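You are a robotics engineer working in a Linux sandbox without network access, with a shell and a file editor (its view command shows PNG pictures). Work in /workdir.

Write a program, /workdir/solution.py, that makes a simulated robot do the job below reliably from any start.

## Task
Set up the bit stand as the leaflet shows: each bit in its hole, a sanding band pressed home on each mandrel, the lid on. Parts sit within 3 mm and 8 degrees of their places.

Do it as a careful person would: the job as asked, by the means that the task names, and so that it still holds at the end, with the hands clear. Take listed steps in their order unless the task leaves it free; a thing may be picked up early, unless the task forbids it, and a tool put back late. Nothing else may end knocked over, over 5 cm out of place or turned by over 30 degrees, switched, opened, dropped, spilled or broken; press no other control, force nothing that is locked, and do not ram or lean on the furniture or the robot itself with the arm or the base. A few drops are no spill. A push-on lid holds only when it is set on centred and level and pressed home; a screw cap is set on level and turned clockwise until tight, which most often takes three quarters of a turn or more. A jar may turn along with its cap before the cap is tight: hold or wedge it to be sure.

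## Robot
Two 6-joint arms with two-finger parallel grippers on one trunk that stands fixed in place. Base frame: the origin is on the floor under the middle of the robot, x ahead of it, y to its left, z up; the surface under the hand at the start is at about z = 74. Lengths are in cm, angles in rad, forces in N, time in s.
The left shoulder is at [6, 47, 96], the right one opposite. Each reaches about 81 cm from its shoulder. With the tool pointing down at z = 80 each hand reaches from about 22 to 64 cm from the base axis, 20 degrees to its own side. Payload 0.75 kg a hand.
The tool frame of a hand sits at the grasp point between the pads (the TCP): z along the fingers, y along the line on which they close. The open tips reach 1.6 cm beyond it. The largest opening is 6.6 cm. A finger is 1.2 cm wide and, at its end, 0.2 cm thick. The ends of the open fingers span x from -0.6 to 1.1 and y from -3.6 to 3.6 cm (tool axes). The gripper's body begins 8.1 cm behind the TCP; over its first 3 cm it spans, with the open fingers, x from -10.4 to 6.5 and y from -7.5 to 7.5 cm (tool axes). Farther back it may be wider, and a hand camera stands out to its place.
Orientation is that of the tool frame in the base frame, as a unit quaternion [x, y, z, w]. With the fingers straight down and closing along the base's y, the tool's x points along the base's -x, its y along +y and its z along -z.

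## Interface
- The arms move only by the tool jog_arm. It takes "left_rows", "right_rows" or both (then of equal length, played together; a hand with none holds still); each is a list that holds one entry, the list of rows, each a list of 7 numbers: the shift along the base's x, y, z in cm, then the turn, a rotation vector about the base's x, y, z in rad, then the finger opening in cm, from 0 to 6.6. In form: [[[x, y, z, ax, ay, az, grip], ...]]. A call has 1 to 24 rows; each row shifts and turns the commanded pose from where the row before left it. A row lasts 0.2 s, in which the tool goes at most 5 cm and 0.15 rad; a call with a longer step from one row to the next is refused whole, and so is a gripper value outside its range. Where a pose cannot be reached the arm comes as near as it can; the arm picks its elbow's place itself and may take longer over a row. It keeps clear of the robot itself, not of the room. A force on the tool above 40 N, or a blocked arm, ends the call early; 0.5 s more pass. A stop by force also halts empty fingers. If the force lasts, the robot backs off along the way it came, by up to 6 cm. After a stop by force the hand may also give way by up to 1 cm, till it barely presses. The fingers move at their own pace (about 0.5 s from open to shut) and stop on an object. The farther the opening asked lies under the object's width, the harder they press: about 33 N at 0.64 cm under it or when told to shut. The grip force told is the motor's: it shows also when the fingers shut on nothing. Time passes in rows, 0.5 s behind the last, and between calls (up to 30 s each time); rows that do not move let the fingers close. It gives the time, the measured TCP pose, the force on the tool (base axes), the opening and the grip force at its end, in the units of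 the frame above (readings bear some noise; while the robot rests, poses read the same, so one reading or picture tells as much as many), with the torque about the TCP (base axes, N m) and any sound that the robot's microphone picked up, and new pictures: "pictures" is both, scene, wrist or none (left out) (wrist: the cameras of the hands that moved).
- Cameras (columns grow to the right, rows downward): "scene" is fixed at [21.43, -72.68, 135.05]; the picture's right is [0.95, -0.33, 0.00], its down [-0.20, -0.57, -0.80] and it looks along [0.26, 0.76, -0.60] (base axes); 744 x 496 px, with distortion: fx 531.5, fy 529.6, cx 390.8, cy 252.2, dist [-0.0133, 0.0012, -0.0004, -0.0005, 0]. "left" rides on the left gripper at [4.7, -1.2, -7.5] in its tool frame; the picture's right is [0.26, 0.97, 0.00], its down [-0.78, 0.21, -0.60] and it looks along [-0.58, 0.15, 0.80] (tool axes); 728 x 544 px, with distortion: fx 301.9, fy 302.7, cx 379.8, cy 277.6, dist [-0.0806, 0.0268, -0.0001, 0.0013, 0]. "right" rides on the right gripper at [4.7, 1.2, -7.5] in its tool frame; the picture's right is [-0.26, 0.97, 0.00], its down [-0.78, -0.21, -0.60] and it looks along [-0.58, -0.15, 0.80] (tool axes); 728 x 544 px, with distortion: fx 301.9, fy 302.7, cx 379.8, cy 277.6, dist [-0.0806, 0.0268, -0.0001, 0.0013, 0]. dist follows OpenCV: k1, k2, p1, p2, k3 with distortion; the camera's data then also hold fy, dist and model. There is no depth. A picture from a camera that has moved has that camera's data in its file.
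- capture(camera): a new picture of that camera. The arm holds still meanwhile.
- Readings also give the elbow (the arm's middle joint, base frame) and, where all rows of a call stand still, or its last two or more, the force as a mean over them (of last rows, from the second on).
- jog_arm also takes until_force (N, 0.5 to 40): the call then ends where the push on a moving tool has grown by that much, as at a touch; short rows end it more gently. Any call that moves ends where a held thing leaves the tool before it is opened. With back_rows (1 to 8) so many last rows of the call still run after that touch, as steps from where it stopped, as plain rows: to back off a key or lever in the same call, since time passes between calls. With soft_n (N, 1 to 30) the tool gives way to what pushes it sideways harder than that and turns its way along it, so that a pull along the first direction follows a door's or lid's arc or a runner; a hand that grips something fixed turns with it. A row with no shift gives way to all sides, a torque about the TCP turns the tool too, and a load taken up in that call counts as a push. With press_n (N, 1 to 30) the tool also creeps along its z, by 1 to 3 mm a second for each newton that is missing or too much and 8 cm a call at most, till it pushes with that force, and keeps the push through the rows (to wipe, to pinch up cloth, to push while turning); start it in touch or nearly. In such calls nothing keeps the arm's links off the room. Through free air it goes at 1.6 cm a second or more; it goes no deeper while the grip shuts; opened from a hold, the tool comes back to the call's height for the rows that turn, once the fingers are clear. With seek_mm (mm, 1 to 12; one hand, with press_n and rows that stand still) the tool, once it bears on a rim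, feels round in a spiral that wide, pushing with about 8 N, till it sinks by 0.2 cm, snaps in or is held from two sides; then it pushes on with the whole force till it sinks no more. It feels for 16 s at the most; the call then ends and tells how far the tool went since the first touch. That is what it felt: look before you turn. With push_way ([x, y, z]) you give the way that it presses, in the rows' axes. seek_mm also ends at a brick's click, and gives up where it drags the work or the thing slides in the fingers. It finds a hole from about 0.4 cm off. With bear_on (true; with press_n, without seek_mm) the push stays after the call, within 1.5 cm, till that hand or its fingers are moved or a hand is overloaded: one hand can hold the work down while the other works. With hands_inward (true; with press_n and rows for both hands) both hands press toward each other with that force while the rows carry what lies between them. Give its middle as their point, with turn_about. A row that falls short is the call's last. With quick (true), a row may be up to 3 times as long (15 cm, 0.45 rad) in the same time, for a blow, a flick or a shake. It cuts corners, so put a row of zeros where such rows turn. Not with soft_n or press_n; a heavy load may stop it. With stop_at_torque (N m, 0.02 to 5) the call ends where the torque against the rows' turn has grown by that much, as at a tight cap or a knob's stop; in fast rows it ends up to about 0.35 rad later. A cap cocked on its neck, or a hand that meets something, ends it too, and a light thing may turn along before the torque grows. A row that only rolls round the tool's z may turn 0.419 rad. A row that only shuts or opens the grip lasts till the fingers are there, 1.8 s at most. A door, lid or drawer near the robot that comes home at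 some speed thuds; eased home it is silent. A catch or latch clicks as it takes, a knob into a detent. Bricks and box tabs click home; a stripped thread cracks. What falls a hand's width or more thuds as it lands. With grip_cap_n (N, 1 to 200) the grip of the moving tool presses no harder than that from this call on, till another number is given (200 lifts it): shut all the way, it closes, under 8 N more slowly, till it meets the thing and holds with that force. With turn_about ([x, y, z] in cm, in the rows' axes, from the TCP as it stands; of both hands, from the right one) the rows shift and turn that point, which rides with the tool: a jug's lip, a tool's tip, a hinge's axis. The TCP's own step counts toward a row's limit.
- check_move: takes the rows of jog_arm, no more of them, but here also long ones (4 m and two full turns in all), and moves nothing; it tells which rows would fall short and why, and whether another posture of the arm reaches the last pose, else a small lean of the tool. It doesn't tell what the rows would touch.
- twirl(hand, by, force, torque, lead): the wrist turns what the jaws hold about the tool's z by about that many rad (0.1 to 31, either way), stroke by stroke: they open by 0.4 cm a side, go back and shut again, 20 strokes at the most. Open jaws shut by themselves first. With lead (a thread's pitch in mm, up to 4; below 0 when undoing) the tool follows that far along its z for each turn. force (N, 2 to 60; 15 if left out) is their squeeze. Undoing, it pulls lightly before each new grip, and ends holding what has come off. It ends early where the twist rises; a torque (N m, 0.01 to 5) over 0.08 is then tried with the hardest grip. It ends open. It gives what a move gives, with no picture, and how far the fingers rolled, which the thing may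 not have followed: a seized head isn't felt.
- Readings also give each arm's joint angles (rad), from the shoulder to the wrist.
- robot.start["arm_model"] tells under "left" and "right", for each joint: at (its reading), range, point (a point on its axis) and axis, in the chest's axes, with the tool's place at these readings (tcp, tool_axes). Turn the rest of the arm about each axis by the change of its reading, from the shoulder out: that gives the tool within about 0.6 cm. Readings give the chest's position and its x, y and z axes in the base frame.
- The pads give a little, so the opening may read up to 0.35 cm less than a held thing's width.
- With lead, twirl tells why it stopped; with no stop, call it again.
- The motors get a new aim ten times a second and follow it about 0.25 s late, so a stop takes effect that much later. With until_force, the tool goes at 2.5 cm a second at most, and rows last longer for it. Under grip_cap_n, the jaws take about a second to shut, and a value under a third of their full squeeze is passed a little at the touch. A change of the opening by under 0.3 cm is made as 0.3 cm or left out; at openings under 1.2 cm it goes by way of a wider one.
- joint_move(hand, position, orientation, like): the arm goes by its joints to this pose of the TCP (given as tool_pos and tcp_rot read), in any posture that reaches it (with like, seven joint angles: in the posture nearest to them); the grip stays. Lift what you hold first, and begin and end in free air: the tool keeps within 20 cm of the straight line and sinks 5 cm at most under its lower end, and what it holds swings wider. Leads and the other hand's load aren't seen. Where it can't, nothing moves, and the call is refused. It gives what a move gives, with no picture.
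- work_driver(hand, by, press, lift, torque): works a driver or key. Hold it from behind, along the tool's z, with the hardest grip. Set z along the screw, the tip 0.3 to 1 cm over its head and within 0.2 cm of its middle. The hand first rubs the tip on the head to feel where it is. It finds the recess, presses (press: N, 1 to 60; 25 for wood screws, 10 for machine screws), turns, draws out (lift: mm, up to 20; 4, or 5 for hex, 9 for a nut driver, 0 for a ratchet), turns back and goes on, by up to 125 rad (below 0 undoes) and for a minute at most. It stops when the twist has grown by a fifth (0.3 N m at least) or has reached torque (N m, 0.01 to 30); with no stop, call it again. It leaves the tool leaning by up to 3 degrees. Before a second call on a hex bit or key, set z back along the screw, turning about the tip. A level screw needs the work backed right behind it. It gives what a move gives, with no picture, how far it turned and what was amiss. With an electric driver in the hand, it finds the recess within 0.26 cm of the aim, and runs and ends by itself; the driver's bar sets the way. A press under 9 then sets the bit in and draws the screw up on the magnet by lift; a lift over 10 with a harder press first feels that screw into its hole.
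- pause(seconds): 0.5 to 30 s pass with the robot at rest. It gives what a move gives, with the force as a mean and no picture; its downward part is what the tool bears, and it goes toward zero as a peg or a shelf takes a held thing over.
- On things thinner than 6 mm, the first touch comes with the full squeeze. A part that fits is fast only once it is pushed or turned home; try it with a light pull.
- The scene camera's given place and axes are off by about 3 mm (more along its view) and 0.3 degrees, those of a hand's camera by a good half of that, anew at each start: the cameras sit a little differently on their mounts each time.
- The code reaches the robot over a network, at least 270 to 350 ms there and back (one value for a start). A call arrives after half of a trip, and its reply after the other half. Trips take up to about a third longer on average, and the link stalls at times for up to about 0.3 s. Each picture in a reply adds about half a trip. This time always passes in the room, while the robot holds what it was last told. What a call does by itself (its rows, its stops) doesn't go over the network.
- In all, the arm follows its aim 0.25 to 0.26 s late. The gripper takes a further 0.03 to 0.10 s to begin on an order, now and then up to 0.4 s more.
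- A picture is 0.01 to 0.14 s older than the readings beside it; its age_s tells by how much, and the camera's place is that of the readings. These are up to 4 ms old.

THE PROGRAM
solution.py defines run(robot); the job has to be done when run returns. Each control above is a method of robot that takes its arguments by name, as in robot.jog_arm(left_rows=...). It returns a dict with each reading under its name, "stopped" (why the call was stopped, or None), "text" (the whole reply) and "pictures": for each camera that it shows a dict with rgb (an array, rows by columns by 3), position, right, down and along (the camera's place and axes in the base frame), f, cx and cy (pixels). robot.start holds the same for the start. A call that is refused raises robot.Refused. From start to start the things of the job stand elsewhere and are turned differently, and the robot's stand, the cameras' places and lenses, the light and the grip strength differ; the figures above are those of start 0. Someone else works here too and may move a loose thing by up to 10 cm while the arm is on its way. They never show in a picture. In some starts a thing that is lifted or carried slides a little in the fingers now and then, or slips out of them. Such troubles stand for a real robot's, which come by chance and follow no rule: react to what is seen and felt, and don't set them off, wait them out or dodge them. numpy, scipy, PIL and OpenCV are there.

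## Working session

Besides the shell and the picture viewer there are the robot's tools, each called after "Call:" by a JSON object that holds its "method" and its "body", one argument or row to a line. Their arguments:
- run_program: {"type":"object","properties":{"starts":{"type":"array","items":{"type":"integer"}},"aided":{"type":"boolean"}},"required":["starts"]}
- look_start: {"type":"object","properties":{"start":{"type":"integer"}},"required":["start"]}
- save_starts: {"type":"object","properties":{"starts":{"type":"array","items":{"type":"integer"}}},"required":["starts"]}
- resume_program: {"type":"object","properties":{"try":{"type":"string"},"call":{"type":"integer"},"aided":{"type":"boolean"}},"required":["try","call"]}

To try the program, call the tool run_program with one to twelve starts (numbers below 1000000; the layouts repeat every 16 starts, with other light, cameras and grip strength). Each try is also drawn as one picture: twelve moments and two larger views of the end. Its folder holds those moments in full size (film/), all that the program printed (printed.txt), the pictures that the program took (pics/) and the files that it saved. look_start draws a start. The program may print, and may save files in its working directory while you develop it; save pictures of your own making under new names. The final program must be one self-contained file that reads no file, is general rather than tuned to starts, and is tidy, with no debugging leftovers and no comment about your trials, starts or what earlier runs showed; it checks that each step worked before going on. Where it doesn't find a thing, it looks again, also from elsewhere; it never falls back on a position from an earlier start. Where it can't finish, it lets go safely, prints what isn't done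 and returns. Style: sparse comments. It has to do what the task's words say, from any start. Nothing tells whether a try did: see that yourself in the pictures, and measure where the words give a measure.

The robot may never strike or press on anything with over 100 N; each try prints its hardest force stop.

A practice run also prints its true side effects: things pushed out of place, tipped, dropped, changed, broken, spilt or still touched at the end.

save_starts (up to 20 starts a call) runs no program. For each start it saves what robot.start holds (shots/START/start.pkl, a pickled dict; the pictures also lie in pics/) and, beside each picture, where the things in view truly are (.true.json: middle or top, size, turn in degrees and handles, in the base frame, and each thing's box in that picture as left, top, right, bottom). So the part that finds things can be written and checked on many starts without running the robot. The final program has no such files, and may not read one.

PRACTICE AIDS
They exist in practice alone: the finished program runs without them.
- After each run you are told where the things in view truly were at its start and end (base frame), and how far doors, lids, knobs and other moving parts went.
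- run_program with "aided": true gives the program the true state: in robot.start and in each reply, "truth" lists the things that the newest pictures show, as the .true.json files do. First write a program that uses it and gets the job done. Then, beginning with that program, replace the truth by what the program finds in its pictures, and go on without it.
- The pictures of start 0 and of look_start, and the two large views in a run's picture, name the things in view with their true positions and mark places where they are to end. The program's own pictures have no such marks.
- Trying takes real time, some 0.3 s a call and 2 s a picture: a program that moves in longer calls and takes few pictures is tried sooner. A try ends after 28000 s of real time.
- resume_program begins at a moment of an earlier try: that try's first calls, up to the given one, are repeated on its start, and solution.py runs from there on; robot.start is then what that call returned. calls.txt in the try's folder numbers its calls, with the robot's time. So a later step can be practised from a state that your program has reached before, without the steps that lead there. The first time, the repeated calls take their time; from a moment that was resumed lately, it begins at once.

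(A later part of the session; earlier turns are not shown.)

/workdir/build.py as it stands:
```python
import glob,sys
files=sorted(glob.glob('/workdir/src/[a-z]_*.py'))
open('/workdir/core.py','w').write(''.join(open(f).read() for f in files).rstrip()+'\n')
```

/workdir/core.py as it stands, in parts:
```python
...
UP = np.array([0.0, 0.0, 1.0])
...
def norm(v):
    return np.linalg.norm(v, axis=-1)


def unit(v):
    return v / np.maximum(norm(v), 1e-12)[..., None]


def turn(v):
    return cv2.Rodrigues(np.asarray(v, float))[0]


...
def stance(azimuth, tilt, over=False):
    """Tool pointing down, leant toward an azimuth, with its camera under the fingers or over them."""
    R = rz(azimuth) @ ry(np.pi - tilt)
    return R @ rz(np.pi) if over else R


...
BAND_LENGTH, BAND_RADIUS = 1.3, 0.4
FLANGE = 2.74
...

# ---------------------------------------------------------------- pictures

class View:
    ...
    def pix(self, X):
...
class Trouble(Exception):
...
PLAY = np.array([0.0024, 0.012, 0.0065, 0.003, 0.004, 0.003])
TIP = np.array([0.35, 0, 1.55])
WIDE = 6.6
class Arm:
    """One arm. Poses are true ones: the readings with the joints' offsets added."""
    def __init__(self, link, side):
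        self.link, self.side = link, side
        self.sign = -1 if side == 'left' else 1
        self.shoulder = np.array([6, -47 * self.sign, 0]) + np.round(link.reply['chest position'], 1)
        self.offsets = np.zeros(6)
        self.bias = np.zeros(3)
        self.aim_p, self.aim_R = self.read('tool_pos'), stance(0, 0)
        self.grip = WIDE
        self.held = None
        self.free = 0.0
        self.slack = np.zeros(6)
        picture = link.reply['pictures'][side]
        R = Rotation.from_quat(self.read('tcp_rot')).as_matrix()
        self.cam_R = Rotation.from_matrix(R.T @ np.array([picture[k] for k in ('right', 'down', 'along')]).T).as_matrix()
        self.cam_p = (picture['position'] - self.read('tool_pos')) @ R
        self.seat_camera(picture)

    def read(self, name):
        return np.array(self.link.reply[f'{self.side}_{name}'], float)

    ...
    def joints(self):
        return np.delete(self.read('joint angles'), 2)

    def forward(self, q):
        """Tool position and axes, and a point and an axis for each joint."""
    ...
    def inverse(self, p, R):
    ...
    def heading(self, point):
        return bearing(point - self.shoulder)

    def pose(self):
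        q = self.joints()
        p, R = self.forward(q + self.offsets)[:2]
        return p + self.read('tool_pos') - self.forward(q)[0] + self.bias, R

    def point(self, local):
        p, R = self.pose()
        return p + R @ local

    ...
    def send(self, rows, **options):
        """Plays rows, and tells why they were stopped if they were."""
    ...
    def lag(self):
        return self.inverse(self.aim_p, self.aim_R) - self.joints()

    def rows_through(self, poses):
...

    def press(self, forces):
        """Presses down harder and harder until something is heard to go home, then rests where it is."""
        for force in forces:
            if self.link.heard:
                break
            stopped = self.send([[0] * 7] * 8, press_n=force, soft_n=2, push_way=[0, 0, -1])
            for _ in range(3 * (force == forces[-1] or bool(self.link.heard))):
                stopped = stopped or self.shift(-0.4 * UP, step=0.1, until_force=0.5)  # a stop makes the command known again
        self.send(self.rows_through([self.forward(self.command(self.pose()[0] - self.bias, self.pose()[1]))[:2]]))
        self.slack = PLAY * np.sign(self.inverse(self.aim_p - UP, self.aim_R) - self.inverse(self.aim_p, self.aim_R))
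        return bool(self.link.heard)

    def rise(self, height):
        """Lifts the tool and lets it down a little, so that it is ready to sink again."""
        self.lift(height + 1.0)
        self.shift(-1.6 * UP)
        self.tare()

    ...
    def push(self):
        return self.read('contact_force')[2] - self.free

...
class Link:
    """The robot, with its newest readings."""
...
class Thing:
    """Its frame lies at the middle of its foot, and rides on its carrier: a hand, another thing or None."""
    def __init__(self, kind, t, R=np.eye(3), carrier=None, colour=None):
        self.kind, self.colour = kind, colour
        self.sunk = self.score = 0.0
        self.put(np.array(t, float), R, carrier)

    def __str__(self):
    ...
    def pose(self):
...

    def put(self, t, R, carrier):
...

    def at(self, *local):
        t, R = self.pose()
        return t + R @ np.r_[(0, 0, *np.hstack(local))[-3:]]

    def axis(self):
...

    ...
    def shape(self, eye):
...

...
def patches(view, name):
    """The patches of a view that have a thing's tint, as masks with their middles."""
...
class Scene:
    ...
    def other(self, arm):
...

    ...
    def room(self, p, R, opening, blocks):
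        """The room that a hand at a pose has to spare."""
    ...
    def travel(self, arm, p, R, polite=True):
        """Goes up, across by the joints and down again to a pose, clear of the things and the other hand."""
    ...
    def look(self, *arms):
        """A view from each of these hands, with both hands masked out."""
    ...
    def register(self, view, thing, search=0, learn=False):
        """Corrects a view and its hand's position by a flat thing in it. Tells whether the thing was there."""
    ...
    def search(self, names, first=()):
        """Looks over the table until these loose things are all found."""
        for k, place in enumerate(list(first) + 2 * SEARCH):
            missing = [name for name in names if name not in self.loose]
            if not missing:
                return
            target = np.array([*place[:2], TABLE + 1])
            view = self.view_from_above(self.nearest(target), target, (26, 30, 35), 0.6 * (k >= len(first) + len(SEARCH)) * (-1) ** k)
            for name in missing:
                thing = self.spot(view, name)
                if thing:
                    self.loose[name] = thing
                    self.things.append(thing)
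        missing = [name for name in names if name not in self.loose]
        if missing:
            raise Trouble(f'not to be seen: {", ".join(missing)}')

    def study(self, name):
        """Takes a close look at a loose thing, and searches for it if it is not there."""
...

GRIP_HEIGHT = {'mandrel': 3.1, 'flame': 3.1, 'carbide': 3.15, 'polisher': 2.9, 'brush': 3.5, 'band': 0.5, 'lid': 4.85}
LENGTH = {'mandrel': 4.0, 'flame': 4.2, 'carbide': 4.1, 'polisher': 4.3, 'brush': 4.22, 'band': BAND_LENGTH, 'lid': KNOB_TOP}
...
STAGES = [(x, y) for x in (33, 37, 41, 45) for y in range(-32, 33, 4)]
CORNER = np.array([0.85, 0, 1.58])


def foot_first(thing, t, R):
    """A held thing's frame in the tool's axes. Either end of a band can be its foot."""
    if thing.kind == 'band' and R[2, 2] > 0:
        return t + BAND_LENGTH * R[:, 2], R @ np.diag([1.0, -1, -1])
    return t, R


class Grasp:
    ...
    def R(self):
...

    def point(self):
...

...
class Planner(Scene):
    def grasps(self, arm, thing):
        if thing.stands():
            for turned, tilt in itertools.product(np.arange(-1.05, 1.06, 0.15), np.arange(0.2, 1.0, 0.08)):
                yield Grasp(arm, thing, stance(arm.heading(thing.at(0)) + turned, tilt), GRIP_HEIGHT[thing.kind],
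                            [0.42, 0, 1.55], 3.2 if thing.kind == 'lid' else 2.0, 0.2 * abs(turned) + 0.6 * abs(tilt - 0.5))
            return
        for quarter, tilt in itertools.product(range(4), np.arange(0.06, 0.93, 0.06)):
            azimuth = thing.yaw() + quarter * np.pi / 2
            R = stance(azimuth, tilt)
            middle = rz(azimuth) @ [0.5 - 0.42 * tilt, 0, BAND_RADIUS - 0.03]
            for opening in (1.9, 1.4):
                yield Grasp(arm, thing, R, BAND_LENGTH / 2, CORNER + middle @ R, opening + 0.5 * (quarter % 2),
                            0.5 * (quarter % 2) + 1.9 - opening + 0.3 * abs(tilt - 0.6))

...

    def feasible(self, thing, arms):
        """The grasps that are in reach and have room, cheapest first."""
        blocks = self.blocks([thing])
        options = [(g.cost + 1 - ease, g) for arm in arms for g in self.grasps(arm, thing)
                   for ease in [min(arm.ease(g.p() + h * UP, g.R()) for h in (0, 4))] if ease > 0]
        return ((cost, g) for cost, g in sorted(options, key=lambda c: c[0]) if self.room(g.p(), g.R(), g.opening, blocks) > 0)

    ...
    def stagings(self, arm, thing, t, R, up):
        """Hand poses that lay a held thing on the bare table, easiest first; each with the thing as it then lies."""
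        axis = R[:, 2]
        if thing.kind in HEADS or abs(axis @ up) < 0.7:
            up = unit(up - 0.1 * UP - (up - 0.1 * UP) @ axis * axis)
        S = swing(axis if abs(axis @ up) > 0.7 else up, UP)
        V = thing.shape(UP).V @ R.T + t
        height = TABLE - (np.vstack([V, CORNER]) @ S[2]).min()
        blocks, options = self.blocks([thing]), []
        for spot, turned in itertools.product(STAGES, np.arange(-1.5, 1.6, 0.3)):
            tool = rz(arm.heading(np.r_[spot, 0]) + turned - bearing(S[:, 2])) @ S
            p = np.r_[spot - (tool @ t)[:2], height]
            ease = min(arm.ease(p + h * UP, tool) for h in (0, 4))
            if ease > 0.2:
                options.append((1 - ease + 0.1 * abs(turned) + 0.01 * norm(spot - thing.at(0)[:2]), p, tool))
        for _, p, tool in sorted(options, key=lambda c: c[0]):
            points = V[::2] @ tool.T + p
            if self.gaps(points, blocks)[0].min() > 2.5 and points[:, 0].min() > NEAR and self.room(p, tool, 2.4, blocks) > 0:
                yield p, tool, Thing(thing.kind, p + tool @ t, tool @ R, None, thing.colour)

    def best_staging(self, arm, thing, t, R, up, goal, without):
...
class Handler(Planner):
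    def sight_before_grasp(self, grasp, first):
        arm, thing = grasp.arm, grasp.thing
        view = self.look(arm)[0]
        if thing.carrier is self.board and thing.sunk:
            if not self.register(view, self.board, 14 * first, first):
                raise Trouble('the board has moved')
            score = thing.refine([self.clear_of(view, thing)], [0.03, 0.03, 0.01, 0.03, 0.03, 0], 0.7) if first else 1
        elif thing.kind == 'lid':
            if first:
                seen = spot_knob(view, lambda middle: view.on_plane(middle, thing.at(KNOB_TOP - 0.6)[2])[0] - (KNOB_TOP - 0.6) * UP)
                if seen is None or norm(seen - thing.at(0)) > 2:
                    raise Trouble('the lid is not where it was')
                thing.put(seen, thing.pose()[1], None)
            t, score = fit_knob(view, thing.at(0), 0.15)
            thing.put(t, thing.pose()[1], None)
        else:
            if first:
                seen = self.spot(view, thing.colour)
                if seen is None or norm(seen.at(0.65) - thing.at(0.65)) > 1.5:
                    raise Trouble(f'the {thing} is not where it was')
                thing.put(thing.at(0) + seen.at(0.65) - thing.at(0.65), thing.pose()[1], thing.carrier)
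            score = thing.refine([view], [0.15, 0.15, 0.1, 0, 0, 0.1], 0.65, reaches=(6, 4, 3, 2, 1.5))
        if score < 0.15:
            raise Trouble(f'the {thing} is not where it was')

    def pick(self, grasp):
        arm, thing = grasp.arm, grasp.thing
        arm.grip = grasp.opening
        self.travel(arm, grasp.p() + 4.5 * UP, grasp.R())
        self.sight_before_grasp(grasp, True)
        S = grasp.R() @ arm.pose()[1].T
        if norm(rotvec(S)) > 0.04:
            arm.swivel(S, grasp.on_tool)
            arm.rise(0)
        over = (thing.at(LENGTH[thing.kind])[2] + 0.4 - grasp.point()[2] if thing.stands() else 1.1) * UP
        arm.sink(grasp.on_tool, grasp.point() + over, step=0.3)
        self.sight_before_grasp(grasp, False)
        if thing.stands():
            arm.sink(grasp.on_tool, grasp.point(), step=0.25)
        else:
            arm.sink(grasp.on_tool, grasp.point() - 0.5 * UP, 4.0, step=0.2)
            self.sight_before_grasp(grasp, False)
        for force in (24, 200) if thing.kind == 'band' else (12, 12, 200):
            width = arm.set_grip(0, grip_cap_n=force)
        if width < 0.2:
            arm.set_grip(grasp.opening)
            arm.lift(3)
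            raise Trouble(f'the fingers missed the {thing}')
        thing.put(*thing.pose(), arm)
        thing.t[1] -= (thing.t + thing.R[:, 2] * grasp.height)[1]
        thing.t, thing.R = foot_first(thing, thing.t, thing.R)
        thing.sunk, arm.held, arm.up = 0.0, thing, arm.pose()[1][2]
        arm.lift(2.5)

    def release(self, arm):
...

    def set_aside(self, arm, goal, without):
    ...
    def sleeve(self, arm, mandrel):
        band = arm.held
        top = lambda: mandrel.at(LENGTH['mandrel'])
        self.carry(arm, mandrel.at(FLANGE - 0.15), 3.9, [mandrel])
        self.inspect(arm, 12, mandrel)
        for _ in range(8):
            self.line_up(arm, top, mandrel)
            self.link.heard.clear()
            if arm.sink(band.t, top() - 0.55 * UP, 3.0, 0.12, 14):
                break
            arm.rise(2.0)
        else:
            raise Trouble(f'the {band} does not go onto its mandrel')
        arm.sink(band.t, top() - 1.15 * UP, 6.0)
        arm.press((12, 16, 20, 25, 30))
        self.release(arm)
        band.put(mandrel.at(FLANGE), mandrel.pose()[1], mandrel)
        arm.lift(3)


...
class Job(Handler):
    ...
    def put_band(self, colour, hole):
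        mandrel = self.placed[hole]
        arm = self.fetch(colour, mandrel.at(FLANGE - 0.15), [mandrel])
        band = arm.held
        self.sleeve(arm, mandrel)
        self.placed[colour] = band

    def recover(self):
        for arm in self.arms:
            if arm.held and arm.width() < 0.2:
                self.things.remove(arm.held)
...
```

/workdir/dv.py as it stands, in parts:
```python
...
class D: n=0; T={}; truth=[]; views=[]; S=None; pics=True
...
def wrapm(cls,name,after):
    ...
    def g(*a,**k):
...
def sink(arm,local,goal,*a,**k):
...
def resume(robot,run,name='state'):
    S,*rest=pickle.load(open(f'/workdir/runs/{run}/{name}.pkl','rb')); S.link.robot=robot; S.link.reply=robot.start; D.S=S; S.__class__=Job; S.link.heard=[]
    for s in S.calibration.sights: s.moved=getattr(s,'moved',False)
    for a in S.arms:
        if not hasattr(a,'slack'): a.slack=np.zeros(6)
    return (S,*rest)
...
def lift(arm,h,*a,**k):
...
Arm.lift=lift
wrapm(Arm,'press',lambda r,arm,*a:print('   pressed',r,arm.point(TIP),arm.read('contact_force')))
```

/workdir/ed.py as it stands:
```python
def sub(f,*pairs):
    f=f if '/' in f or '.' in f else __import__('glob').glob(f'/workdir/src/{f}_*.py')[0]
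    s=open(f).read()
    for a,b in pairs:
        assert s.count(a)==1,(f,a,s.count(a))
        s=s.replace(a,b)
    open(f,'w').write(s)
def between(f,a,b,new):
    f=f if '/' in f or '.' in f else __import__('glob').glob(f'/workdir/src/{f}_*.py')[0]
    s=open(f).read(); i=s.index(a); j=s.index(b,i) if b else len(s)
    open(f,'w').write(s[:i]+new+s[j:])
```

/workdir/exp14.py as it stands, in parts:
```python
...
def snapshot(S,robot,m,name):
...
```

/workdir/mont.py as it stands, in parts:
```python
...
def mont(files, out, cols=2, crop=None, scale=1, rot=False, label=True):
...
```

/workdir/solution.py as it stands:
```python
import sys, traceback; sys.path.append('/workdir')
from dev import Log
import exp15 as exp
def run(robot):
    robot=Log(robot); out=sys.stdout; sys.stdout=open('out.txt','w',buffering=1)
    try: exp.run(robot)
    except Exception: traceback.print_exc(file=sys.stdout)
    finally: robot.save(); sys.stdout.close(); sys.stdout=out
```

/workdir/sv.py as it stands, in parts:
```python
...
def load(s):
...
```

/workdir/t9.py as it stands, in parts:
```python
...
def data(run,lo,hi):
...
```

```bash
cd /workdir && cat > t43.py <<'E'
import pickle,cv2,numpy as np
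from core import *
L=pickle.load(open('runs/033_start13/log.pkl','rb'))
ims=[];seen=set()
for n,kw,r,_ in L[1:]:
    P=r.get('pictures') or {}
    if 'right' in P and len(P)==1 and r.get('truth'):
        p=P['right']; v=View(p,np.array([p[k] for k in('right','down','along')]).T,np.array(p['position']))
        for t in r['truth']:
            if 'sanding' in t['name'] and np.linalg.norm(np.array(t['centre'])-v.o)<12.5 and t['tilt']==90:
                b=t['box'] if 'box' in t else None
                c=v.pix(np.array(t['centre'])) if b is None else [(b[0]+b[2])/2,(b[1]+b[3])/2]
                ms=[(norm(m-c),m) for _,m in patches(v,t['name'].split()[0])]
                if not ms: continue
                c=min(ms,key=lambda x:x[0])[1]
                im=cv2.getRectSubPix(p['rgb'][...,::-1].copy(),(70,70),(float(c[0]),float(c[1])))
                im=np.uint8(255*(cv2.resize(im,(280,280),interpolation=cv2.INTER_CUBIC)/255)**.7); cv2.putText(im,f"{t['name'][:3]} {t['yaw']}",(3,14),0,.5,(0,255,255),1); ims.append(im)
from mont import *
print(len(ims)); mont(ims[:12],'v/a.png',6)
E
python t43.py
```

```text
12
```

View /workdir/v/a.png

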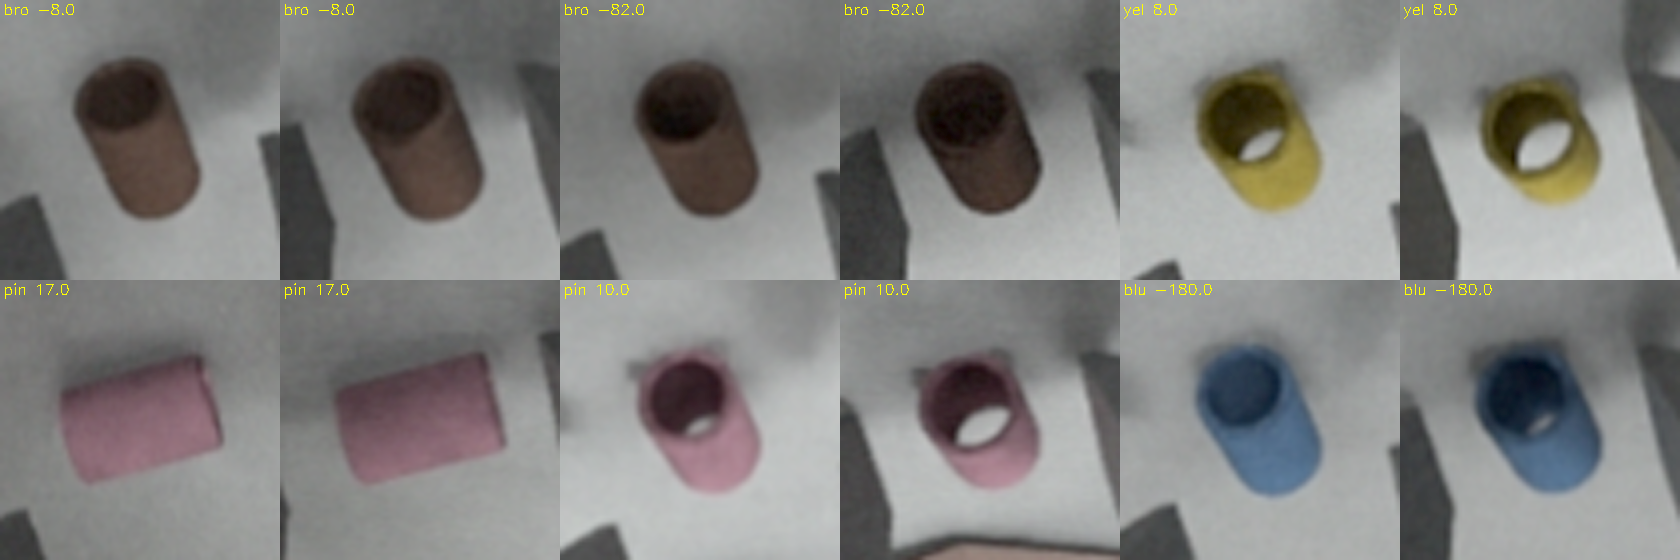

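```bash
cd /workdir && cat > t44.py <<'E'
import pickle,numpy as np,sys
from core import *
np.set_printoptions(precision=2,suppress=True,linewidth=200)
for run in ('026_start13','026_start14','026_start4'):
    L=pickle.load(open(f'runs/{run}/log.pkl','rb'))
    class Rb: start=L[0][2]
    link=Link(Rb); arms=[Arm(link,'left'),Arm(link,'right')]; data={a:[] for a in arms}
    for n,kw,r,_ in L[1:]:
        if r['stopped']: break
        link.reply=r
        for a in arms:
            for row in kw.get(a.side+'_rows',[[]])[0]:
                a.aim_p,a.aim_R=a.aim_p+row[:3],turn(row[3:6])@a.aim_R
            if a.side+'_rows' not in kw: continue
            q=a.joints(); p,R,P,A=a.forward(q)
            tau=(np.cross(A,p-P)@a.read('contact_force'))/100+A@a.read('ft_torque')
            data[a].append(np.r_[a.lag(),tau,norm((p-10*R[:,2]-a.shoulder)[:2]),q])
    for a in arms:
        d=np.array(data[a]); out=[]
        for j in range(6):
            X=np.c_[d[:,j],np.ones(len(d))]
            c=np.linalg.lstsq(X,d[:,6+j],rcond=None)[0]; out.append(f'j{j+1} K={-c[0]:.0f} 0at={-c[1]/c[0]*1e3:.0f} sd={np.std(X@c-d[:,6+j]):.2f}/{np.std(d[:,6+j]):.2f}')
        print(run,a.side,len(d),' | '.join(out))
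        X=np.c_[d[:,1],d[:,12],np.ones(len(d))]; c=np.linalg.lstsq(X,d[:,7],rcond=None)[0]; print('    j2',c,np.std(X@c-d[:,7]))
E
python t44.py
```

```text
026_start13 left 241 j1 K=10 0at=3 sd=0.29/0.30 | j2 K=34 0at=-25 sd=0.93/1.00 | j3 K=67 0at=4 sd=0.83/1.06 | j4 K=-1 0at=-10 sd=0.08/0.08 | j5 K=-17 0at=-24 sd=0.52/0.54 | j6 K=-1 0at=7 sd=0.03/0.03
    j2 [-45.54  -0.06   2.21] 0.8747669022975145
026_start13 right 66 j1 K=27 0at=3 sd=0.28/0.29 | j2 K=35 0at=-13 sd=0.61/0.70 | j3 K=46 0at=-10 sd=0.62/0.74 | j4 K=-2 0at=-19 sd=0.11/0.11 | j5 K=-9 0at=-6 sd=0.41/0.42 | j6 K=-1 0at=8 sd=0.03/0.04
    j2 [-42.98  -0.03   1.02] 0.5651106981811029
026_start14 left 256 j1 K=24 0at=2 sd=0.31/0.32 | j2 K=51 0at=-8 sd=0.79/0.95 | j3 K=21 0at=-37 sd=0.94/0.97 | j4 K=-1 0at=2 sd=0.09/0.09 | j5 K=-4 0at=16 sd=0.56/0.57 | j6 K=-1 0at=27 sd=0.03/0.03
    j2 [-54.87  -0.03   1.12] 0.760732300229196
026_start14 right 68 j1 K=2 0at=-7 sd=0.31/0.31 | j2 K=38 0at=-6 sd=0.63/0.75 | j3 K=53 0at=-1 sd=0.78/0.91 | j4 K=-1 0at=-4 sd=0.11/0.11 | j5 K=1 0at=-14 sd=0.47/0.47 | j6 K=-0 0at=-0 sd=0.03/0.03
    j2 [-42.66  -0.03   1.1 ] 0.5955645605156995
026_start4 left 106 j1 K=33 0at=1 sd=0.32/0.33 | j2 K=47 0at=-20 sd=0.95/1.05 | j3 K=32 0at=-19 sd=0.94/0.99 | j4 K=-0 0at=7 sd=0.10/0.10 | j5 K=-8 0at=1 sd=0.51/0.52 | j6 K=-1 0at=4 sd=0.03/0.03
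    j2 [-60.89  -0.06   2.15] 0.8166158805641534
026_start4 right 41 j1 K=38 0at=2 sd=0.29/0.31 | j2 K=55 0at=-6 sd=0.63/0.85 | j3 K=36 0at=-16 sd=0.71/0.82 | j4 K=-1 0at=6 sd=0.11/0.12 | j5 K=-3 0at=14 sd=0.48/0.48 | j6 K=-1 0at=1 sd=0.03/0.03
    j2 [-59.94  -0.02   0.95] 0.5923501380398932
```

```bash
cd /workdir && cat > exp16.py <<'E'
from exp14 import *
def run(robot):
    S,M,n=resume(robot,'038_start13'); m=M[3]; arm=S.right; print(n)
    local=np.array([0.85+0.195*0.6,0,1.58-0.6]); start=arm.point(local); D_=[]
    for k in range(24):
        miss=start-arm.point(local)
        arm.send([[*np.clip(0.8*miss[:2],-.25,.25),-0.15,0,0,0,0]]+[[0]*7]*5)
        q=arm.joints(); p,R,P,A=arm.forward(q); F=np.array(S.link.reply.get('right_mean force',arm.read('contact_force')))
        tau=(np.cross(A,p-P)@F)/100+A@arm.read('ft_torque'); D_.append(np.r_[arm.lag(),tau])
        print(k,(arm.point(local)-start)*10,F,arm.lag()*1e3,tau)
        if F[2]>26: break
    d=np.array(D_); print([np.round(-np.polyfit(d[2:,j],d[2:,6+j],1)[0]) for j in range(6)])
    snapshot(S,robot,m,'end')
E
sed -i 's/import exp15 as exp/import exp16 as exp/' solution.py; python -c "
import pickle,core
print(pickle.load(open('runs/038_start13/state.pkl','rb'))[-1])"
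```

```text
445
```

Call:
{"method": "resume_program", "body": {
  "try": "038_start13",
  "call": 445,
  "aided": true
}}

```text
start 13: the program ran to its end; ended at 976 s after 26 calls; force stops 0; side effects: fb mandrel2 is still touched; fb band3 is still touched; picture: runs/039_start13/film.png
truly, at the start (base frame, cm): bit stand base middle [48.9, 5.2, 75.3], turned 37.0 degrees; ceramic flame bit middle [54.2, 25.0, 77.1], turned -86.0 degrees; silicone polisher bit middle [50.4, 21.1, 77.2], turned -86.0 degrees; nylon brush bit middle [53.8, 28.6, 77.1], turned -86.0 degrees; band mandrel middle [49.9, 28.3, 77.0], turned -86.0 degrees; band mandrel middle [50.2, 24.7, 77.0], turned -86.0 degrees; band mandrel middle [53.6, 32.2, 77.0], turned -86.0 degrees; band mandrel middle [54.5, 21.4, 77.0], turned -86.0 degrees; bit stand lid middle [55.2, -33.1, 77.7], turned 103.0 degrees; brown sanding band middle [50.2, -7.3, 74.4], turned 3.0 degrees; yellow sanding band middle [33.1, -17.6, 74.4], turned 8.0 degrees; pink sanding band middle [60.4, -8.5, 74.4], turned 17.0 degrees; blue sanding band middle [36.5, -36.0, 74.4], turned -180.0 degrees; bit board middle [52.0, 26.6, 75.2], turned -86.0 degrees; band board middle [52.7, -27.9, 74.6], turned -94.0 degrees
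truly, at the end (base frame, cm): bit stand base middle [48.9, 5.2, 75.3], turned 37.0 degrees; ceramic flame bit middle [54.1, 24.9, 77.1], turned -86.0 degrees; carbide barrel bit middle [49.6, 31.8, 77.0], turned -86.0 degrees; silicone polisher bit middle [50.4, 21.0, 77.1], turned -86.0 degrees; nylon brush bit middle [53.8, 28.5, 77.1], turned -86.0 degrees; band mandrel middle [46.6, 5.5, 77.0], turned -118.0 degrees; band mandrel middle [43.8, 3.5, 77.0], turned -108.0 degrees; band mandrel middle [51.9, 9.7, 77.0], turned -109.0 degrees; band mandrel middle [49.2, 7.7, 77.0], turned -99.0 degrees; bit stand lid middle [55.2, -33.1, 77.7], turned 103.0 degrees; brown sanding band middle [50.2, -7.3, 74.4], turned 3.0 degrees; yellow sanding band middle [33.1, -17.6, 74.4], turned 8.0 degrees; pink sanding band middle [60.4, -8.5, 74.4], turned 17.0 degrees; blue sanding band middle [51.9, 9.8, 78.3], turned -27.0 degrees; bit board middle [52.0, 26.5, 75.2], turned -86.0 degrees; bit stand leaflet middle [75.1, 4.3, 87.3], turned -84.0 degrees
```

```bash
cd /workdir && cut -c1-200 runs/039_start13/out.txt | tail -50
```

```text
445
0 [-0.11 -0.1  -0.01] [2.78 2.64 8.4 ] [  5.1   27.88  -6.4   10.41  -5.67 -14.14] [-0.46 -6.69 -4.55  0.54  0.14 -0.09]
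1 [-0.24 -0.08 -0.03] [0.85 0.58 9.48] [  5.1   31.91 -10.24   8.8   -7.45 -12.73] [-0.32 -7.08 -4.38  0.5   0.35 -0.11]
2 [-0.14  0.06 -0.02] [-0.76 -0.54 11.08] [  4.93  36.22 -13.68   4.12  -7.15  -8.28] [ 0.05 -7.9  -4.56  0.54  0.61 -0.07]
3 [ 0.45  0.47 -0.22] [-3.46 -4.16 12.99] [  4.73  36.01 -11.     8.1   -6.7  -12.6 ] [-0.09 -8.65 -4.37  0.61  0.91  0.02]
4 [ 0.94  0.52 -0.31] [-2.72 -3.64 14.25] [  5.7   35.58  -6.53  14.55  -5.88 -21.73] [-0.31 -9.69 -5.12  0.62  0.83 -0.07]
5 [ 1.32  0.58 -0.31] [-1.02 -1.79 13.03] [  6.13  35.    -1.54  18.26  -6.09 -26.11] [-0.37 -9.16 -5.15  0.62  0.71 -0.08]
6 [ 1.09  0.19 -0.38] [ 2.72  3.05 10.94] [  6.89  35.51  -1.56   4.28  -5.23 -11.81] [-0.21 -8.57 -5.69  0.71  0.53 -0.05]
7 [ 0.86  0.26 -0.38] [ 2.6   2.28 11.82] [  7.81  36.4    0.45   4.96  -6.79 -12.83] [-0.5  -9.12 -5.93  0.76  0.58 -0.05]
8 [ 0.35  0.19 -0.58] [ 3.76  3.96 11.74] [ 8.43 39.7  -1.42  3.96 -8.15 -9.24] [-0.35 -9.36 -6.37  0.78  0.59 -0.09]
9 [ 0.08  0.26 -0.58] [ 2.89  2.85 12.77] [ 7.59 42.23 -2.99 -1.68 -9.48 -6.01] [-0.38 -9.89 -6.48  0.79  0.73 -0.09]
10 [-0.04  0.27 -0.57] [ 1.88  1.78 13.49] [ 7.4  45.23 -5.55 -1.23 -8.66 -7.96] [ -0.35 -10.18  -6.43   0.81   0.83  -0.06]
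11 [ 0.08  0.39 -0.56] [ 0.57 -0.28 15.68] [ 7.08 48.47 -6.66 -0.78 -7.81 -6.92] [ -0.56 -11.4   -6.8    0.86   1.02  -0.06]
12 [ 0.07  0.41 -0.66] [-0.85 -1.22 16.49] [  6.76  51.21  -6.66   3.26  -6.76 -12.57] [ -0.24 -11.77  -6.8    0.88   1.21  -0.04]
13 [ 0.24  0.47 -0.67] [-0.16 -0.38 16.72] [ 7.4  51.93 -6.63 -0.74 -8.67 -8.21] [ -0.23 -12.1   -7.15   0.92   1.24  -0.05]
14 [ 0.24  0.51 -0.67] [-1.2  -1.8  17.95] [  7.16  54.2   -3.59   6.85  -9.48 -15.47] [ -0.32 -12.69  -7.23   0.96   1.35  -0.02]
15 [ 0.6   0.71 -0.76] [ 0.54 -0.43 17.15] [  6.87  55.41  -4.4   -5.46 -10.21  -3.86] [ -0.67 -12.42  -7.38   0.97   1.18  -0.03]
16 [ 0.66  0.57 -0.76] [ 0.48  0.02 17.64] [  6.75  54.46  -0.68  -5.95 -11.59  -3.22] [ -0.37 -12.85  -7.68   0.98   1.38  -0.06]
17 [ 0.52  0.56 -0.86] [ 2.52  1.9  17.42] [  8.84  55.71  -0.37  -7.86 -14.15  -2.01] [ -0.65 -13.16  -8.29   1.09   1.31  -0.07]
18 [ 0.53  0.5  -0.85] [ 1.16  0.75 18.3 ] [  8.8   57.3    2.21  -4.08 -12.69  -6.5 ] [ -0.43 -13.52  -8.24   1.09   1.5   -0.04]
19 [ 0.53  0.47 -0.86] [ 0.18 -0.61 19.54] [  8.82  59.02   2.52   5.33 -12.29 -13.56] [ -0.52 -14.15  -8.37   1.08   1.6   -0.07]
20 [ 0.39  0.54 -0.85] [ 2.85  2.33 18.09] [  8.87  60.82   2.64   2.46 -12.91 -12.31] [ -0.62 -13.72  -8.7    1.14   1.45  -0.07]
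21 [ 0.37  0.5  -0.85] [ 0.89  0.66 19.73] [  8.71  62.79   4.41   4.71 -13.41 -15.26] [ -0.32 -14.51  -8.78   1.14   1.72  -0.07]
22 [ 0.25  0.46 -0.94] [ 2.02  1.72 19.87] [  8.57  64.9    3.86   0.48 -14.96  -9.69] [ -0.42 -14.87  -9.23   1.19   1.77  -0.09]
23 [ 0.22  0.51 -0.94] [ 0.28 -0.17 21.56] [  8.34  67.36   3.55   1.02 -15.57 -10.86] [ -0.37 -15.68  -9.33   1.26   1.99  -0.03]
[np.float64(89.0), np.float64(213.0), np.float64(238.0), np.float64(17.0), np.float64(118.0), np.float64(0.0)]
       end [('band m', [51.9, 9.7, 77.0], 4), ('blue s', [51.9, 9.8, 78.3], 174)]
```

```bash
cd /workdir
python - <<'E'
from ed import *
between('d',"    def press(self, forces):","    def rise(",'''    def press(self, local, force):
        """Bears straight down with a point of the tool, up to a force. Tells whether something was heard to go home."""
        start, way = self.point(local), [(self.aim_p, self.aim_R)]
        _, _, points, axes = self.forward(self.joints())
        strain = -np.cross(axes, start - points)[:, 2] / STIFFNESS
        for _ in range(int(force)):
            miss = start - self.point(local)
            if self.link.heard or self.push() > force or miss[2] > 1:
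                break
            p, R = self.forward(self.inverse(self.aim_p, self.aim_R) + 1.6 * strain)[:2]
            way.append((p + np.clip(0.6 * miss, -0.25, 0.25) * [1, 1, 0], R))
            if self.send(self.rows_through(way[-1:] * 2)):
                return bool(self.link.heard)
        self.send(self.rows_through(way[::-2] + way[:1]))
        return bool(self.link.heard)

''')
sub('d',("TIP = np.array","STIFFNESS = 23000.0\nTIP = np.array"))
sub('e',("        self.sunk = self.score = 0.0\n","        self.sunk = self.score = 0.0\n        self.keyed = kind != 'band'  # whether it is known which end is the foot\n"))
sub('h',("'band': 0.5, 'lid'","'band': 0.75, 'lid'"),
 ("CORNER = np.array([0.85, 0, 1.58])\n","CORNERS = np.array([[0.85, 0, 1.58], [-0.14, 0, 1.53]])\nHEELS = {False: (np.array([1.02, 0, 0.7]), 0.193), True: (np.array([-0.45, 0, 0.68]), 0.35)}\n"),
 ('''    """A held thing's frame in the tool's axes. Either end of a band can be its foot."""
    if thing.kind == 'band' and R[2, 2] > 0:''','''    """A held thing's frame in the tool's axes. Until a band has been tried, either end can be its foot."""
    if not thing.keyed and R[2, 2] > 0:'''),
 ("CORNER + middle @ R","CORNERS[0] + middle @ R"),
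 ("np.vstack([V, CORNER])","np.vstack([V, CORNERS])"),
 ("""                yield p, tool, Thing(thing.kind, p + tool @ t, tool @ R, None, thing.colour)
""","""                laid = copy.copy(thing)
                laid.put(p + tool @ t, tool @ R, None)
                yield p, tool, laid
"""),
 ("""        arm.sink(band.t, top() - 1.15 * UP, 6.0)
        arm.press((12, 16, 20, 25, 30))
        self.release(arm)
        band.put(mandrel.at(FLANGE), mandrel.pose()[1], mandrel)
        arm.lift(3)
""","""        arm.sink(band.t, top() - 1.0 * UP, 5.0)
        self.release(arm)
        band.put(mandrel.at(FLANGE), mandrel.pose()[1], mandrel)
        arm.lift(3)

    def press_band(self, band, arms):
        \"\"\"Presses on a seated band with the flat of the shut fingers. Tells whether it snapped home.\"\"\"
        top, blocks, options = band.at(BAND_LENGTH), self.blocks([band, band.carrier]), []
        for arm, over, slope, turned in itertools.product(arms, HEELS, np.arange(0.2, 0.5, 0.04), np.arange(-1.2, 1.21, 0.15)):
            heel, taper = HEELS[over]
            R = stance(arm.heading(top) + turned, np.pi / 2 - slope - taper, over)
            ease = min(arm.ease(top + h * UP - R @ heel, R) for h in (0, 4))
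            if ease > 0.2:
                options.append((4 * slope - ease + 0.2 * abs(turned) + 0.3 * arms.index(arm), arm, heel, R))
        for _, arm, heel, R in sorted(options, key=lambda c: c[0]):
            if self.room(top - R @ heel, R, 0, blocks) > 0.3:
                break
        else:
            raise Trouble(f'there is no room to press the {band}')
        arm.grip = 0
        self.travel(arm, top + 3 * UP - R @ heel, R)
        for height in (1.2, -0.5):
            if not self.register(self.look(arm)[0], self.base, 12 * (height > 0)):
                raise Trouble('the base is not where it was')
            self.link.heard.clear()
            arm.sink(heel, band.at(BAND_LENGTH) + height * UP, 3.0, 0.2)
        home = arm.press(heel, 25)
        arm.lift(3)
        return home

    def turn_over(self, band):
        \"\"\"Takes a band off its mandrel and lays it down, to be taken up again by its other end.\"\"\"
        mandrel = band.carrier
        grasps = [g for _, g in itertools.islice(self.feasible(band, self.arms, [mandrel]), 60) if g.R()[2, 2] > -0.8]
        if not grasps:
            raise Trouble(f'no hand can get at the {band}')
        arm = grasps[0].arm
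        self.pick(grasps[0])
        band.put(band.at(BAND_LENGTH), band.pose()[1] @ np.diag([1.0, -1, -1]), arm)
        band.keyed, arm.up = True, unit(band.R[2, 2] * band.R[:, 2] - UP)
        self.set_aside(arm, mandrel.at(FLANGE - 0.15), [mandrel])
"""),
 ('''    def feasible(self, thing, arms):
        """The grasps that are in reach and have room, cheapest first."""
        blocks = self.blocks([thing])''','''    def feasible(self, thing, arms, without=()):
        """The grasps that are in reach and have room, cheapest first."""
        blocks = self.blocks([thing, *without])'''),
 ("""        if thing.carrier is self.board and thing.sunk:
            if not""","""        if thing.carrier is not None and thing.carrier.kind == 'mandrel':
            score = self.register(view, self.base, 12 * first)
        elif thing.carrier is self.board and thing.sunk:
            if not"""),
 ("        for force in (24, 200) if thing.kind == 'band' else (12, 12, 200):","        for force in (24,) if thing.kind == 'band' else (12, 12, 200):"),
)
sub('g',("""            self.loose[name] = thing
            self.things.append(thing)
            if thing.score > 0.6""","""            self.loose[name] = thing
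            self.things.append(thing)
            if old.keyed and not thing.keyed and abs(thing.axis() @ old.axis()) > 0.7:
                thing.keyed = True
                if thing.axis() @ old.axis() < 0:
                    thing.flip()
            if thing.score > 0.6"""))
sub('e',("    def at(self, *local):","""    def flip(self):
        self.t, self.R = self.t + BAND_LENGTH * self.R[:, 2], self.R @ np.diag([1.0, -1, -1])

    def at(self, *local):"""))
sub('h',("        band.put(band.at(BAND_LENGTH), band.pose()[1] @ np.diag([1.0, -1, -1]), arm)\n","        band.flip()\n"))
sub('i',("""        self.sleeve(arm, mandrel)
        self.placed[colour] = band
""","""        self.sleeve(arm, mandrel)
        if not self.press_band(band, [arm, self.other(arm)]):
            self.turn_over(band)
            return self.put_band(colour, hole)
        self.placed[colour] = band
"""))
sub('dv.py',("    for a in S.arms:\n","    for t in S.things: t.keyed=getattr(t,'keyed',t.kind!='band')\n    for a in S.arms:\n"),
("wrapm(Arm,'press',lambda r,arm,*a:print('   pressed',r,arm.point(TIP),arm.read('contact_force')))","""_press=Arm.press
def press(arm,local,force):
    n=len(arm.link.robot.log); r=_press(arm,local,force); L=arm.link.robot.log[n:]
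    print('   pressed',r,arm.side,'tilt %.2f'%np.arccos(-arm.pose()[1][2,2]),'over' if arm.pose()[1][2,0]>0 else 'under','free',arm.free,[round(l[2][arm.side+'_contact_force'][2]-arm.free) for l in L],'lat',L[max(len(L)-2,0)][2][arm.side+'_contact_force'][:2]); return r
Arm.press=press"""))
E
python build.py; sed -i 's/import exp16 as exp/import exp11 as exp/' solution.py
```

```text
(no output)
```

Call:
{"method": "resume_program", "body": {
  "try": "026_start13",
  "call": 283,
  "aided": true
}}

```text
start 13: the program ran to its end; ended at 1734 s after 729 calls; force stops 0; side effects: fb band2 is still touched; picture: runs/040_start13/film.png
truly, at the start (base frame, cm): bit stand base middle [48.9, 5.2, 75.3], turned 37.0 degrees; ceramic flame bit middle [54.2, 25.0, 77.1], turned -86.0 degrees; silicone polisher bit middle [50.4, 21.1, 77.2], turned -86.0 degrees; nylon brush bit middle [53.8, 28.6, 77.1], turned -86.0 degrees; band mandrel middle [49.9, 28.3, 77.0], turned -86.0 degrees; band mandrel middle [50.2, 24.7, 77.0], turned -86.0 degrees; band mandrel middle [53.6, 32.2, 77.0], turned -86.0 degrees; band mandrel middle [54.5, 21.4, 77.0], turned -86.0 degrees; bit stand lid middle [55.2, -33.1, 77.7], turned 103.0 degrees; brown sanding band middle [50.2, -7.3, 74.4], turned 3.0 degrees; yellow sanding band middle [33.1, -17.6, 74.4], turned 8.0 degrees; pink sanding band middle [60.4, -8.5, 74.4], turned 17.0 degrees; blue sanding band middle [36.5, -36.0, 74.4], turned -180.0 degrees; bit board middle [52.0, 26.6, 75.2], turned -86.0 degrees; band board middle [52.7, -27.9, 74.6], turned -94.0 degrees
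truly, at the end (base frame, cm): bit stand base middle [48.9, 5.2, 75.3], turned 37.0 degrees; ceramic flame bit middle [54.1, 24.9, 77.1], turned -86.0 degrees; carbide barrel bit middle [49.6, 31.8, 77.0], turned -86.0 degrees; silicone polisher bit middle [50.4, 21.0, 77.1], turned -86.0 degrees; nylon brush bit middle [53.8, 28.5, 77.1], turned -86.0 degrees; band mandrel middle [46.5, 5.5, 77.0], turned -119.0 degrees; band mandrel middle [43.7, 3.5, 77.0], turned -106.0 degrees; band mandrel middle [51.9, 9.7, 77.0], turned -107.0 degrees; band mandrel middle [49.2, 7.6, 77.0], turned -93.0 degrees; bit stand lid middle [55.2, -33.1, 77.7], turned 103.0 degrees; brown sanding band middle [43.7, 3.4, 78.3], turned 115.0 degrees; yellow sanding band middle [46.5, 5.5, 78.3], turned 150.0 degrees; pink sanding band middle [49.5, 7.8, 84.9], turned -25.0 degrees; blue sanding band middle [36.5, -36.0, 74.4], turned -180.0 degrees; bit board middle [52.0, 26.5, 75.2], turned -86.0 degrees; bit stand leaflet middle [75.1, 4.3, 87.3], turned -84.0 degrees
```

```bash
cd /workdir && grep -vE "refine|lift|sink|grip" runs/040_start13/out.txt | cut -c1-200 | tail -50
```

```text
===== brown
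   chose brown band right direct tilt 0.72 open 1.9 at [50.31 -7.9  74.39] call 3
the brown band is not where it was; looking again
   chose brown band right staged tilt 0.54 open 1.9 at [ 48.62 -15.98  74.39] call 16
   chose brown band right direct tilt 0.72 open 1.9 at [ 43.59 -12.13  74.39] call 53
   SOUND ['heard: snap']
   pressed True right tilt 1.14 under free 1.9 [4, 5, 7, 6, 9, 10, 10, 3] lat [2.7, 3.9]
end [([43.7, 3.4, 78.3], 3, 115.0)] [([48.9, 5.2, 75.3], 0, 37.0)] cpu 4
===== yellow
   chose yellow band right direct tilt 0.90 open 1.9 at [ 33.38 -18.19  74.4 ] call 155
   SOUND ['heard: snap']
   pressed True right tilt 1.18 under free 2.7 [6, 7, 10, 6] lat [1.2, 1.7]
end [([46.5, 5.4, 78.3], 3, 150.0)] [([48.9, 5.2, 75.3], 0, 37.0)] cpu 2
===== pink
   chose pink band right staged tilt 0.60 open 2.4 at [60.69 -9.08 74.4 ] call 286
   chose pink band right direct tilt 0.90 open 1.9 at [ 46.3  -11.97  74.4 ] call 335
   pressed False right tilt 0.99 over free 1.9 [5, 6, 7, 10, 10, 13, 16, 15, 19, 22, 23, 24, 25, 28, 4] lat [0.8, 1.1]
there is no place to lay the pink band down; looking again
the left hand finds no place to look from; looking again
the left hand finds no place to look from; looking again
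the left hand finds no place to look from; looking again
the left hand finds no place to look from; looking again
Traceback (most recent call last):
  File "solution.py", line 6, in run
    try: exp.run(robot)
         ~~~~~~~^^^^^^^
  File "/workdir/exp11.py", line 7, in run
    S.attempt(S.put_band,c,hole)
    ~~~~~~~~~^^^^^^^^^^^^^^^^^^^
  File "/workdir/core.py", line 1618, in attempt
    raise Trouble('gave up')
core.Trouble: gave up
```

```bash
cd /workdir && tail -40 runs/040_start13/out.txt | cut -c1-200 | head -28; grep -n "sink" runs/040_start13/out.txt | awk '{print $3,$NF}' | tr '\n' ' '; python - <<'E'
import pickle
L=pickle.load(open('runs/040_start13/log.pkl','rb'))
last=None
for i,(n,kw,r,_) in enumerate(L):
    for t in r.get('truth') or []:
        if kw.get('pictures') and 'pink' in t['name'] and (t['tilt'],t['centre'])!=last: last=(t['tilt'],t['centre']); print(i,last,t['yaw'])
E
```

```text
   refine pink band 0.82 axis [0.05 0.1  0.99] t [ 0.   -0.01  1.63] ('R', array([ 0.69,  0.02, -0.72]), 'w', 0.7, 'F', array([-0.3,  0.3,  2.8])) #66
   refine mandrel 0.78 axis [-0.02 -0.04  1.  ] t [1.73 1.71 1.  ]  #67
   lift 1.8 [-0.43 -2.93  4.35]
   lift 2.6 [ 2.94  1.11 36.39]
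   sink True [-0.5   0.46 -0.59] push 0.1 calls 18
   refine pink band 0.83 axis [-0.03 -0.01  1.  ] t [-0.06  0.02  1.69] ('R', array([ 0.68, -0.01, -0.73]), 'w', 0.7, 'F', array([-0.4,  0.2,  1.9])) #68
   refine mandrel 0.73 axis [-0.02 -0.05  1.  ] t [1.73 1.72 1.  ]  #69
   sink False [-0.45 -1.45  5.82] push 4.8 calls 25
   lift 3.0 [ 0.01 -6.28 14.57]
   sink True [ 0.3  -1.19 -1.09] push 0.7 calls 3
   refine pink band 0.95 axis [-0.03  0.01  1.  ] t [-0.08  0.03  1.71] ('R', array([ 0.69, -0.01, -0.72]), 'w', 0.7, 'F', array([-3.2, -4. ,  1.8])) #70
   refine mandrel 0.77 axis [ 0.   -0.01  1.  ] t [1.71 1.7  1.  ]  #71
   sink True [-0.18 -2.02  0.3 ] push 1.8 calls 13
   sink True [0.19 1.41 0.16] push 0.6 calls 5
   grip 1.8 {} 1.81 0.2
   lift 3.0 [-1.56 -4.21 16.15]
   sink True [-0.21  0.26 -0.97] push 1.9 calls 11
   sink False [-0.25  1.18  4.95] push 5.2 calls 9
   pressed False right tilt 0.99 over free 1.9 [5, 6, 7, 10, 10, 13, 16, 15, 19, 22, 23, 24, 25, 28, 4] lat [0.8, 1.1]
   lift 3.0 [-2.67 -3.39 13.22]
   sink True [-0.55 -0.86 -2.05] push 1.0 calls 16
   sink True [ 0.93  1.48 -0.25] push 1.6 calls 6
   grip 0 {'grip_cap_n': 24} 0.74 25.2
   lift 2.5 [-1.95 -3.08 13.4 ]
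there is no place to lay the pink band down; looking again
   lift 3.0 [ 3.57  3.91 45.44]
the left hand finds no place to look from; looking again
the left hand finds no place to look from; looking again
True 12 False 5 False 8 True 12 False 5 True 7 True 13 True 13 True 3 True 6 False 6 True 11 False 7 True 8 False 29 True 5 True 14 True 4 True 8 False 12 True 17 False 6 False 10 True 12 False 6 True 11 True 5 False 32 True 14 False 25 True 7 False 27 True 11 False 19 True 10 True 24 True 18 False 25 True 3 True 13 True 5 True 11 False 9 True 16 True 6 2 (90, [60.4, -8.5, 74.4]) 17.0
334 (90, [45.6, -11.8, 74.4]) 74.0
365 (174, [48.8, 7.6, 82.8]) -32.0
380 (161, [48.8, 7.4, 79.7]) -33.0
388 (162, [48.9, 7.5, 80.5]) -34.0
440 (163, [49.0, 7.5, 80.5]) -33.0
475 (164, [49.1, 7.5, 80.8]) -33.0
519 (163, [48.9, 7.5, 80.8]) -33.0
551 (164, [49.0, 7.3, 80.6]) -33.0
581 (172, [49.0, 7.4, 80.8]) -32.0
605 (179, [49.1, 7.5, 80.7]) -32.0
636 (179, [49.2, 7.4, 80.8]) -33.0
660 (179, [49.2, 7.6, 78.3]) -31.0
700 (177, [49.1, 7.5, 78.3]) -26.0
729 (176, [49.5, 7.8, 84.8]) -25.0
```

```bash
cd /workdir && grep -E "refine pink.*'R'" runs/040_start13/out.txt | cut -c1-140,170-200; python - <<'E'
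from mont import *; import glob
f=sorted(glob.glob('runs/040_start13/d0*pink*.jpg')); f=[x for x in f if cv2.imread(x).shape[1]>700]
mont(f[:6],'v/a.png',2,scale=.9)
E
```

```text
   refine pink band 0.73 axis [-0.13 -0.16  0.98] t [ 0.29 -0.1   1.81] ('R', array([ 0.45,  0.08, -0.89]), 'w', 0.7, 'F', array([-0.4, -1.2
   refine pink band 0.59 axis [0.02 0.02 1.  ] t [ 0.29 -0.08  1.76] ('R', array([ 0.47,  0.09, -0.88]), 'w', 0.7, 'F', array([ 3.5,  6.5, -
   refine pink band 0.65 axis [-0.01 -0.01  1.  ] t [ 0.31 -0.11  1.83] ('R', array([ 0.44,  0.1 , -0.89]), 'w', 0.7, 'F', array([4.4, 5.1, 
   refine pink band 0.62 axis [-0.03 -0.03  1.  ] t [ 0.29 -0.11  1.9 ] ('R', array([ 0.44,  0.09, -0.89]), 'w', 0.7, 'F', array([0.1, 0.5, 
   refine pink band 0.65 axis [-0.02 -0.04  1.  ] t [ 0.34 -0.1   1.75] ('R', array([ 0.44,  0.1 , -0.89]), 'w', 0.7, 'F', array([3.5, 4.3, 
   refine pink band 0.64 axis [ 0.   -0.01  1.  ] t [ 0.31 -0.1   1.74] ('R', array([ 0.46,  0.1 , -0.88]), 'w', 0.7, 'F', array([3.9, 5.5, 
   refine pink band 0.56 axis [0.09 0.06 0.99] t [ 0.2  -0.1   1.62] ('R', array([ 0.57,  0.1 , -0.82]), 'w', 0.7, 'F', array([5.5, 7. , 0.5
   refine pink band 0.82 axis [0.05 0.1  0.99] t [ 0.   -0.01  1.63] ('R', array([ 0.69,  0.02, -0.72]), 'w', 0.7, 'F', array([-0.3,  0.3,  
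   refine pink band 0.83 axis [-0.03 -0.01  1.  ] t [-0.06  0.02  1.69] ('R', array([ 0.68, -0.01, -0.73]), 'w', 0.7, 'F', array([-0.4,  0.2
   refine pink band 0.95 axis [-0.03  0.01  1.  ] t [-0.08  0.03  1.71] ('R', array([ 0.69, -0.01, -0.72]), 'w', 0.7, 'F', array([-3.2, -4. 
```

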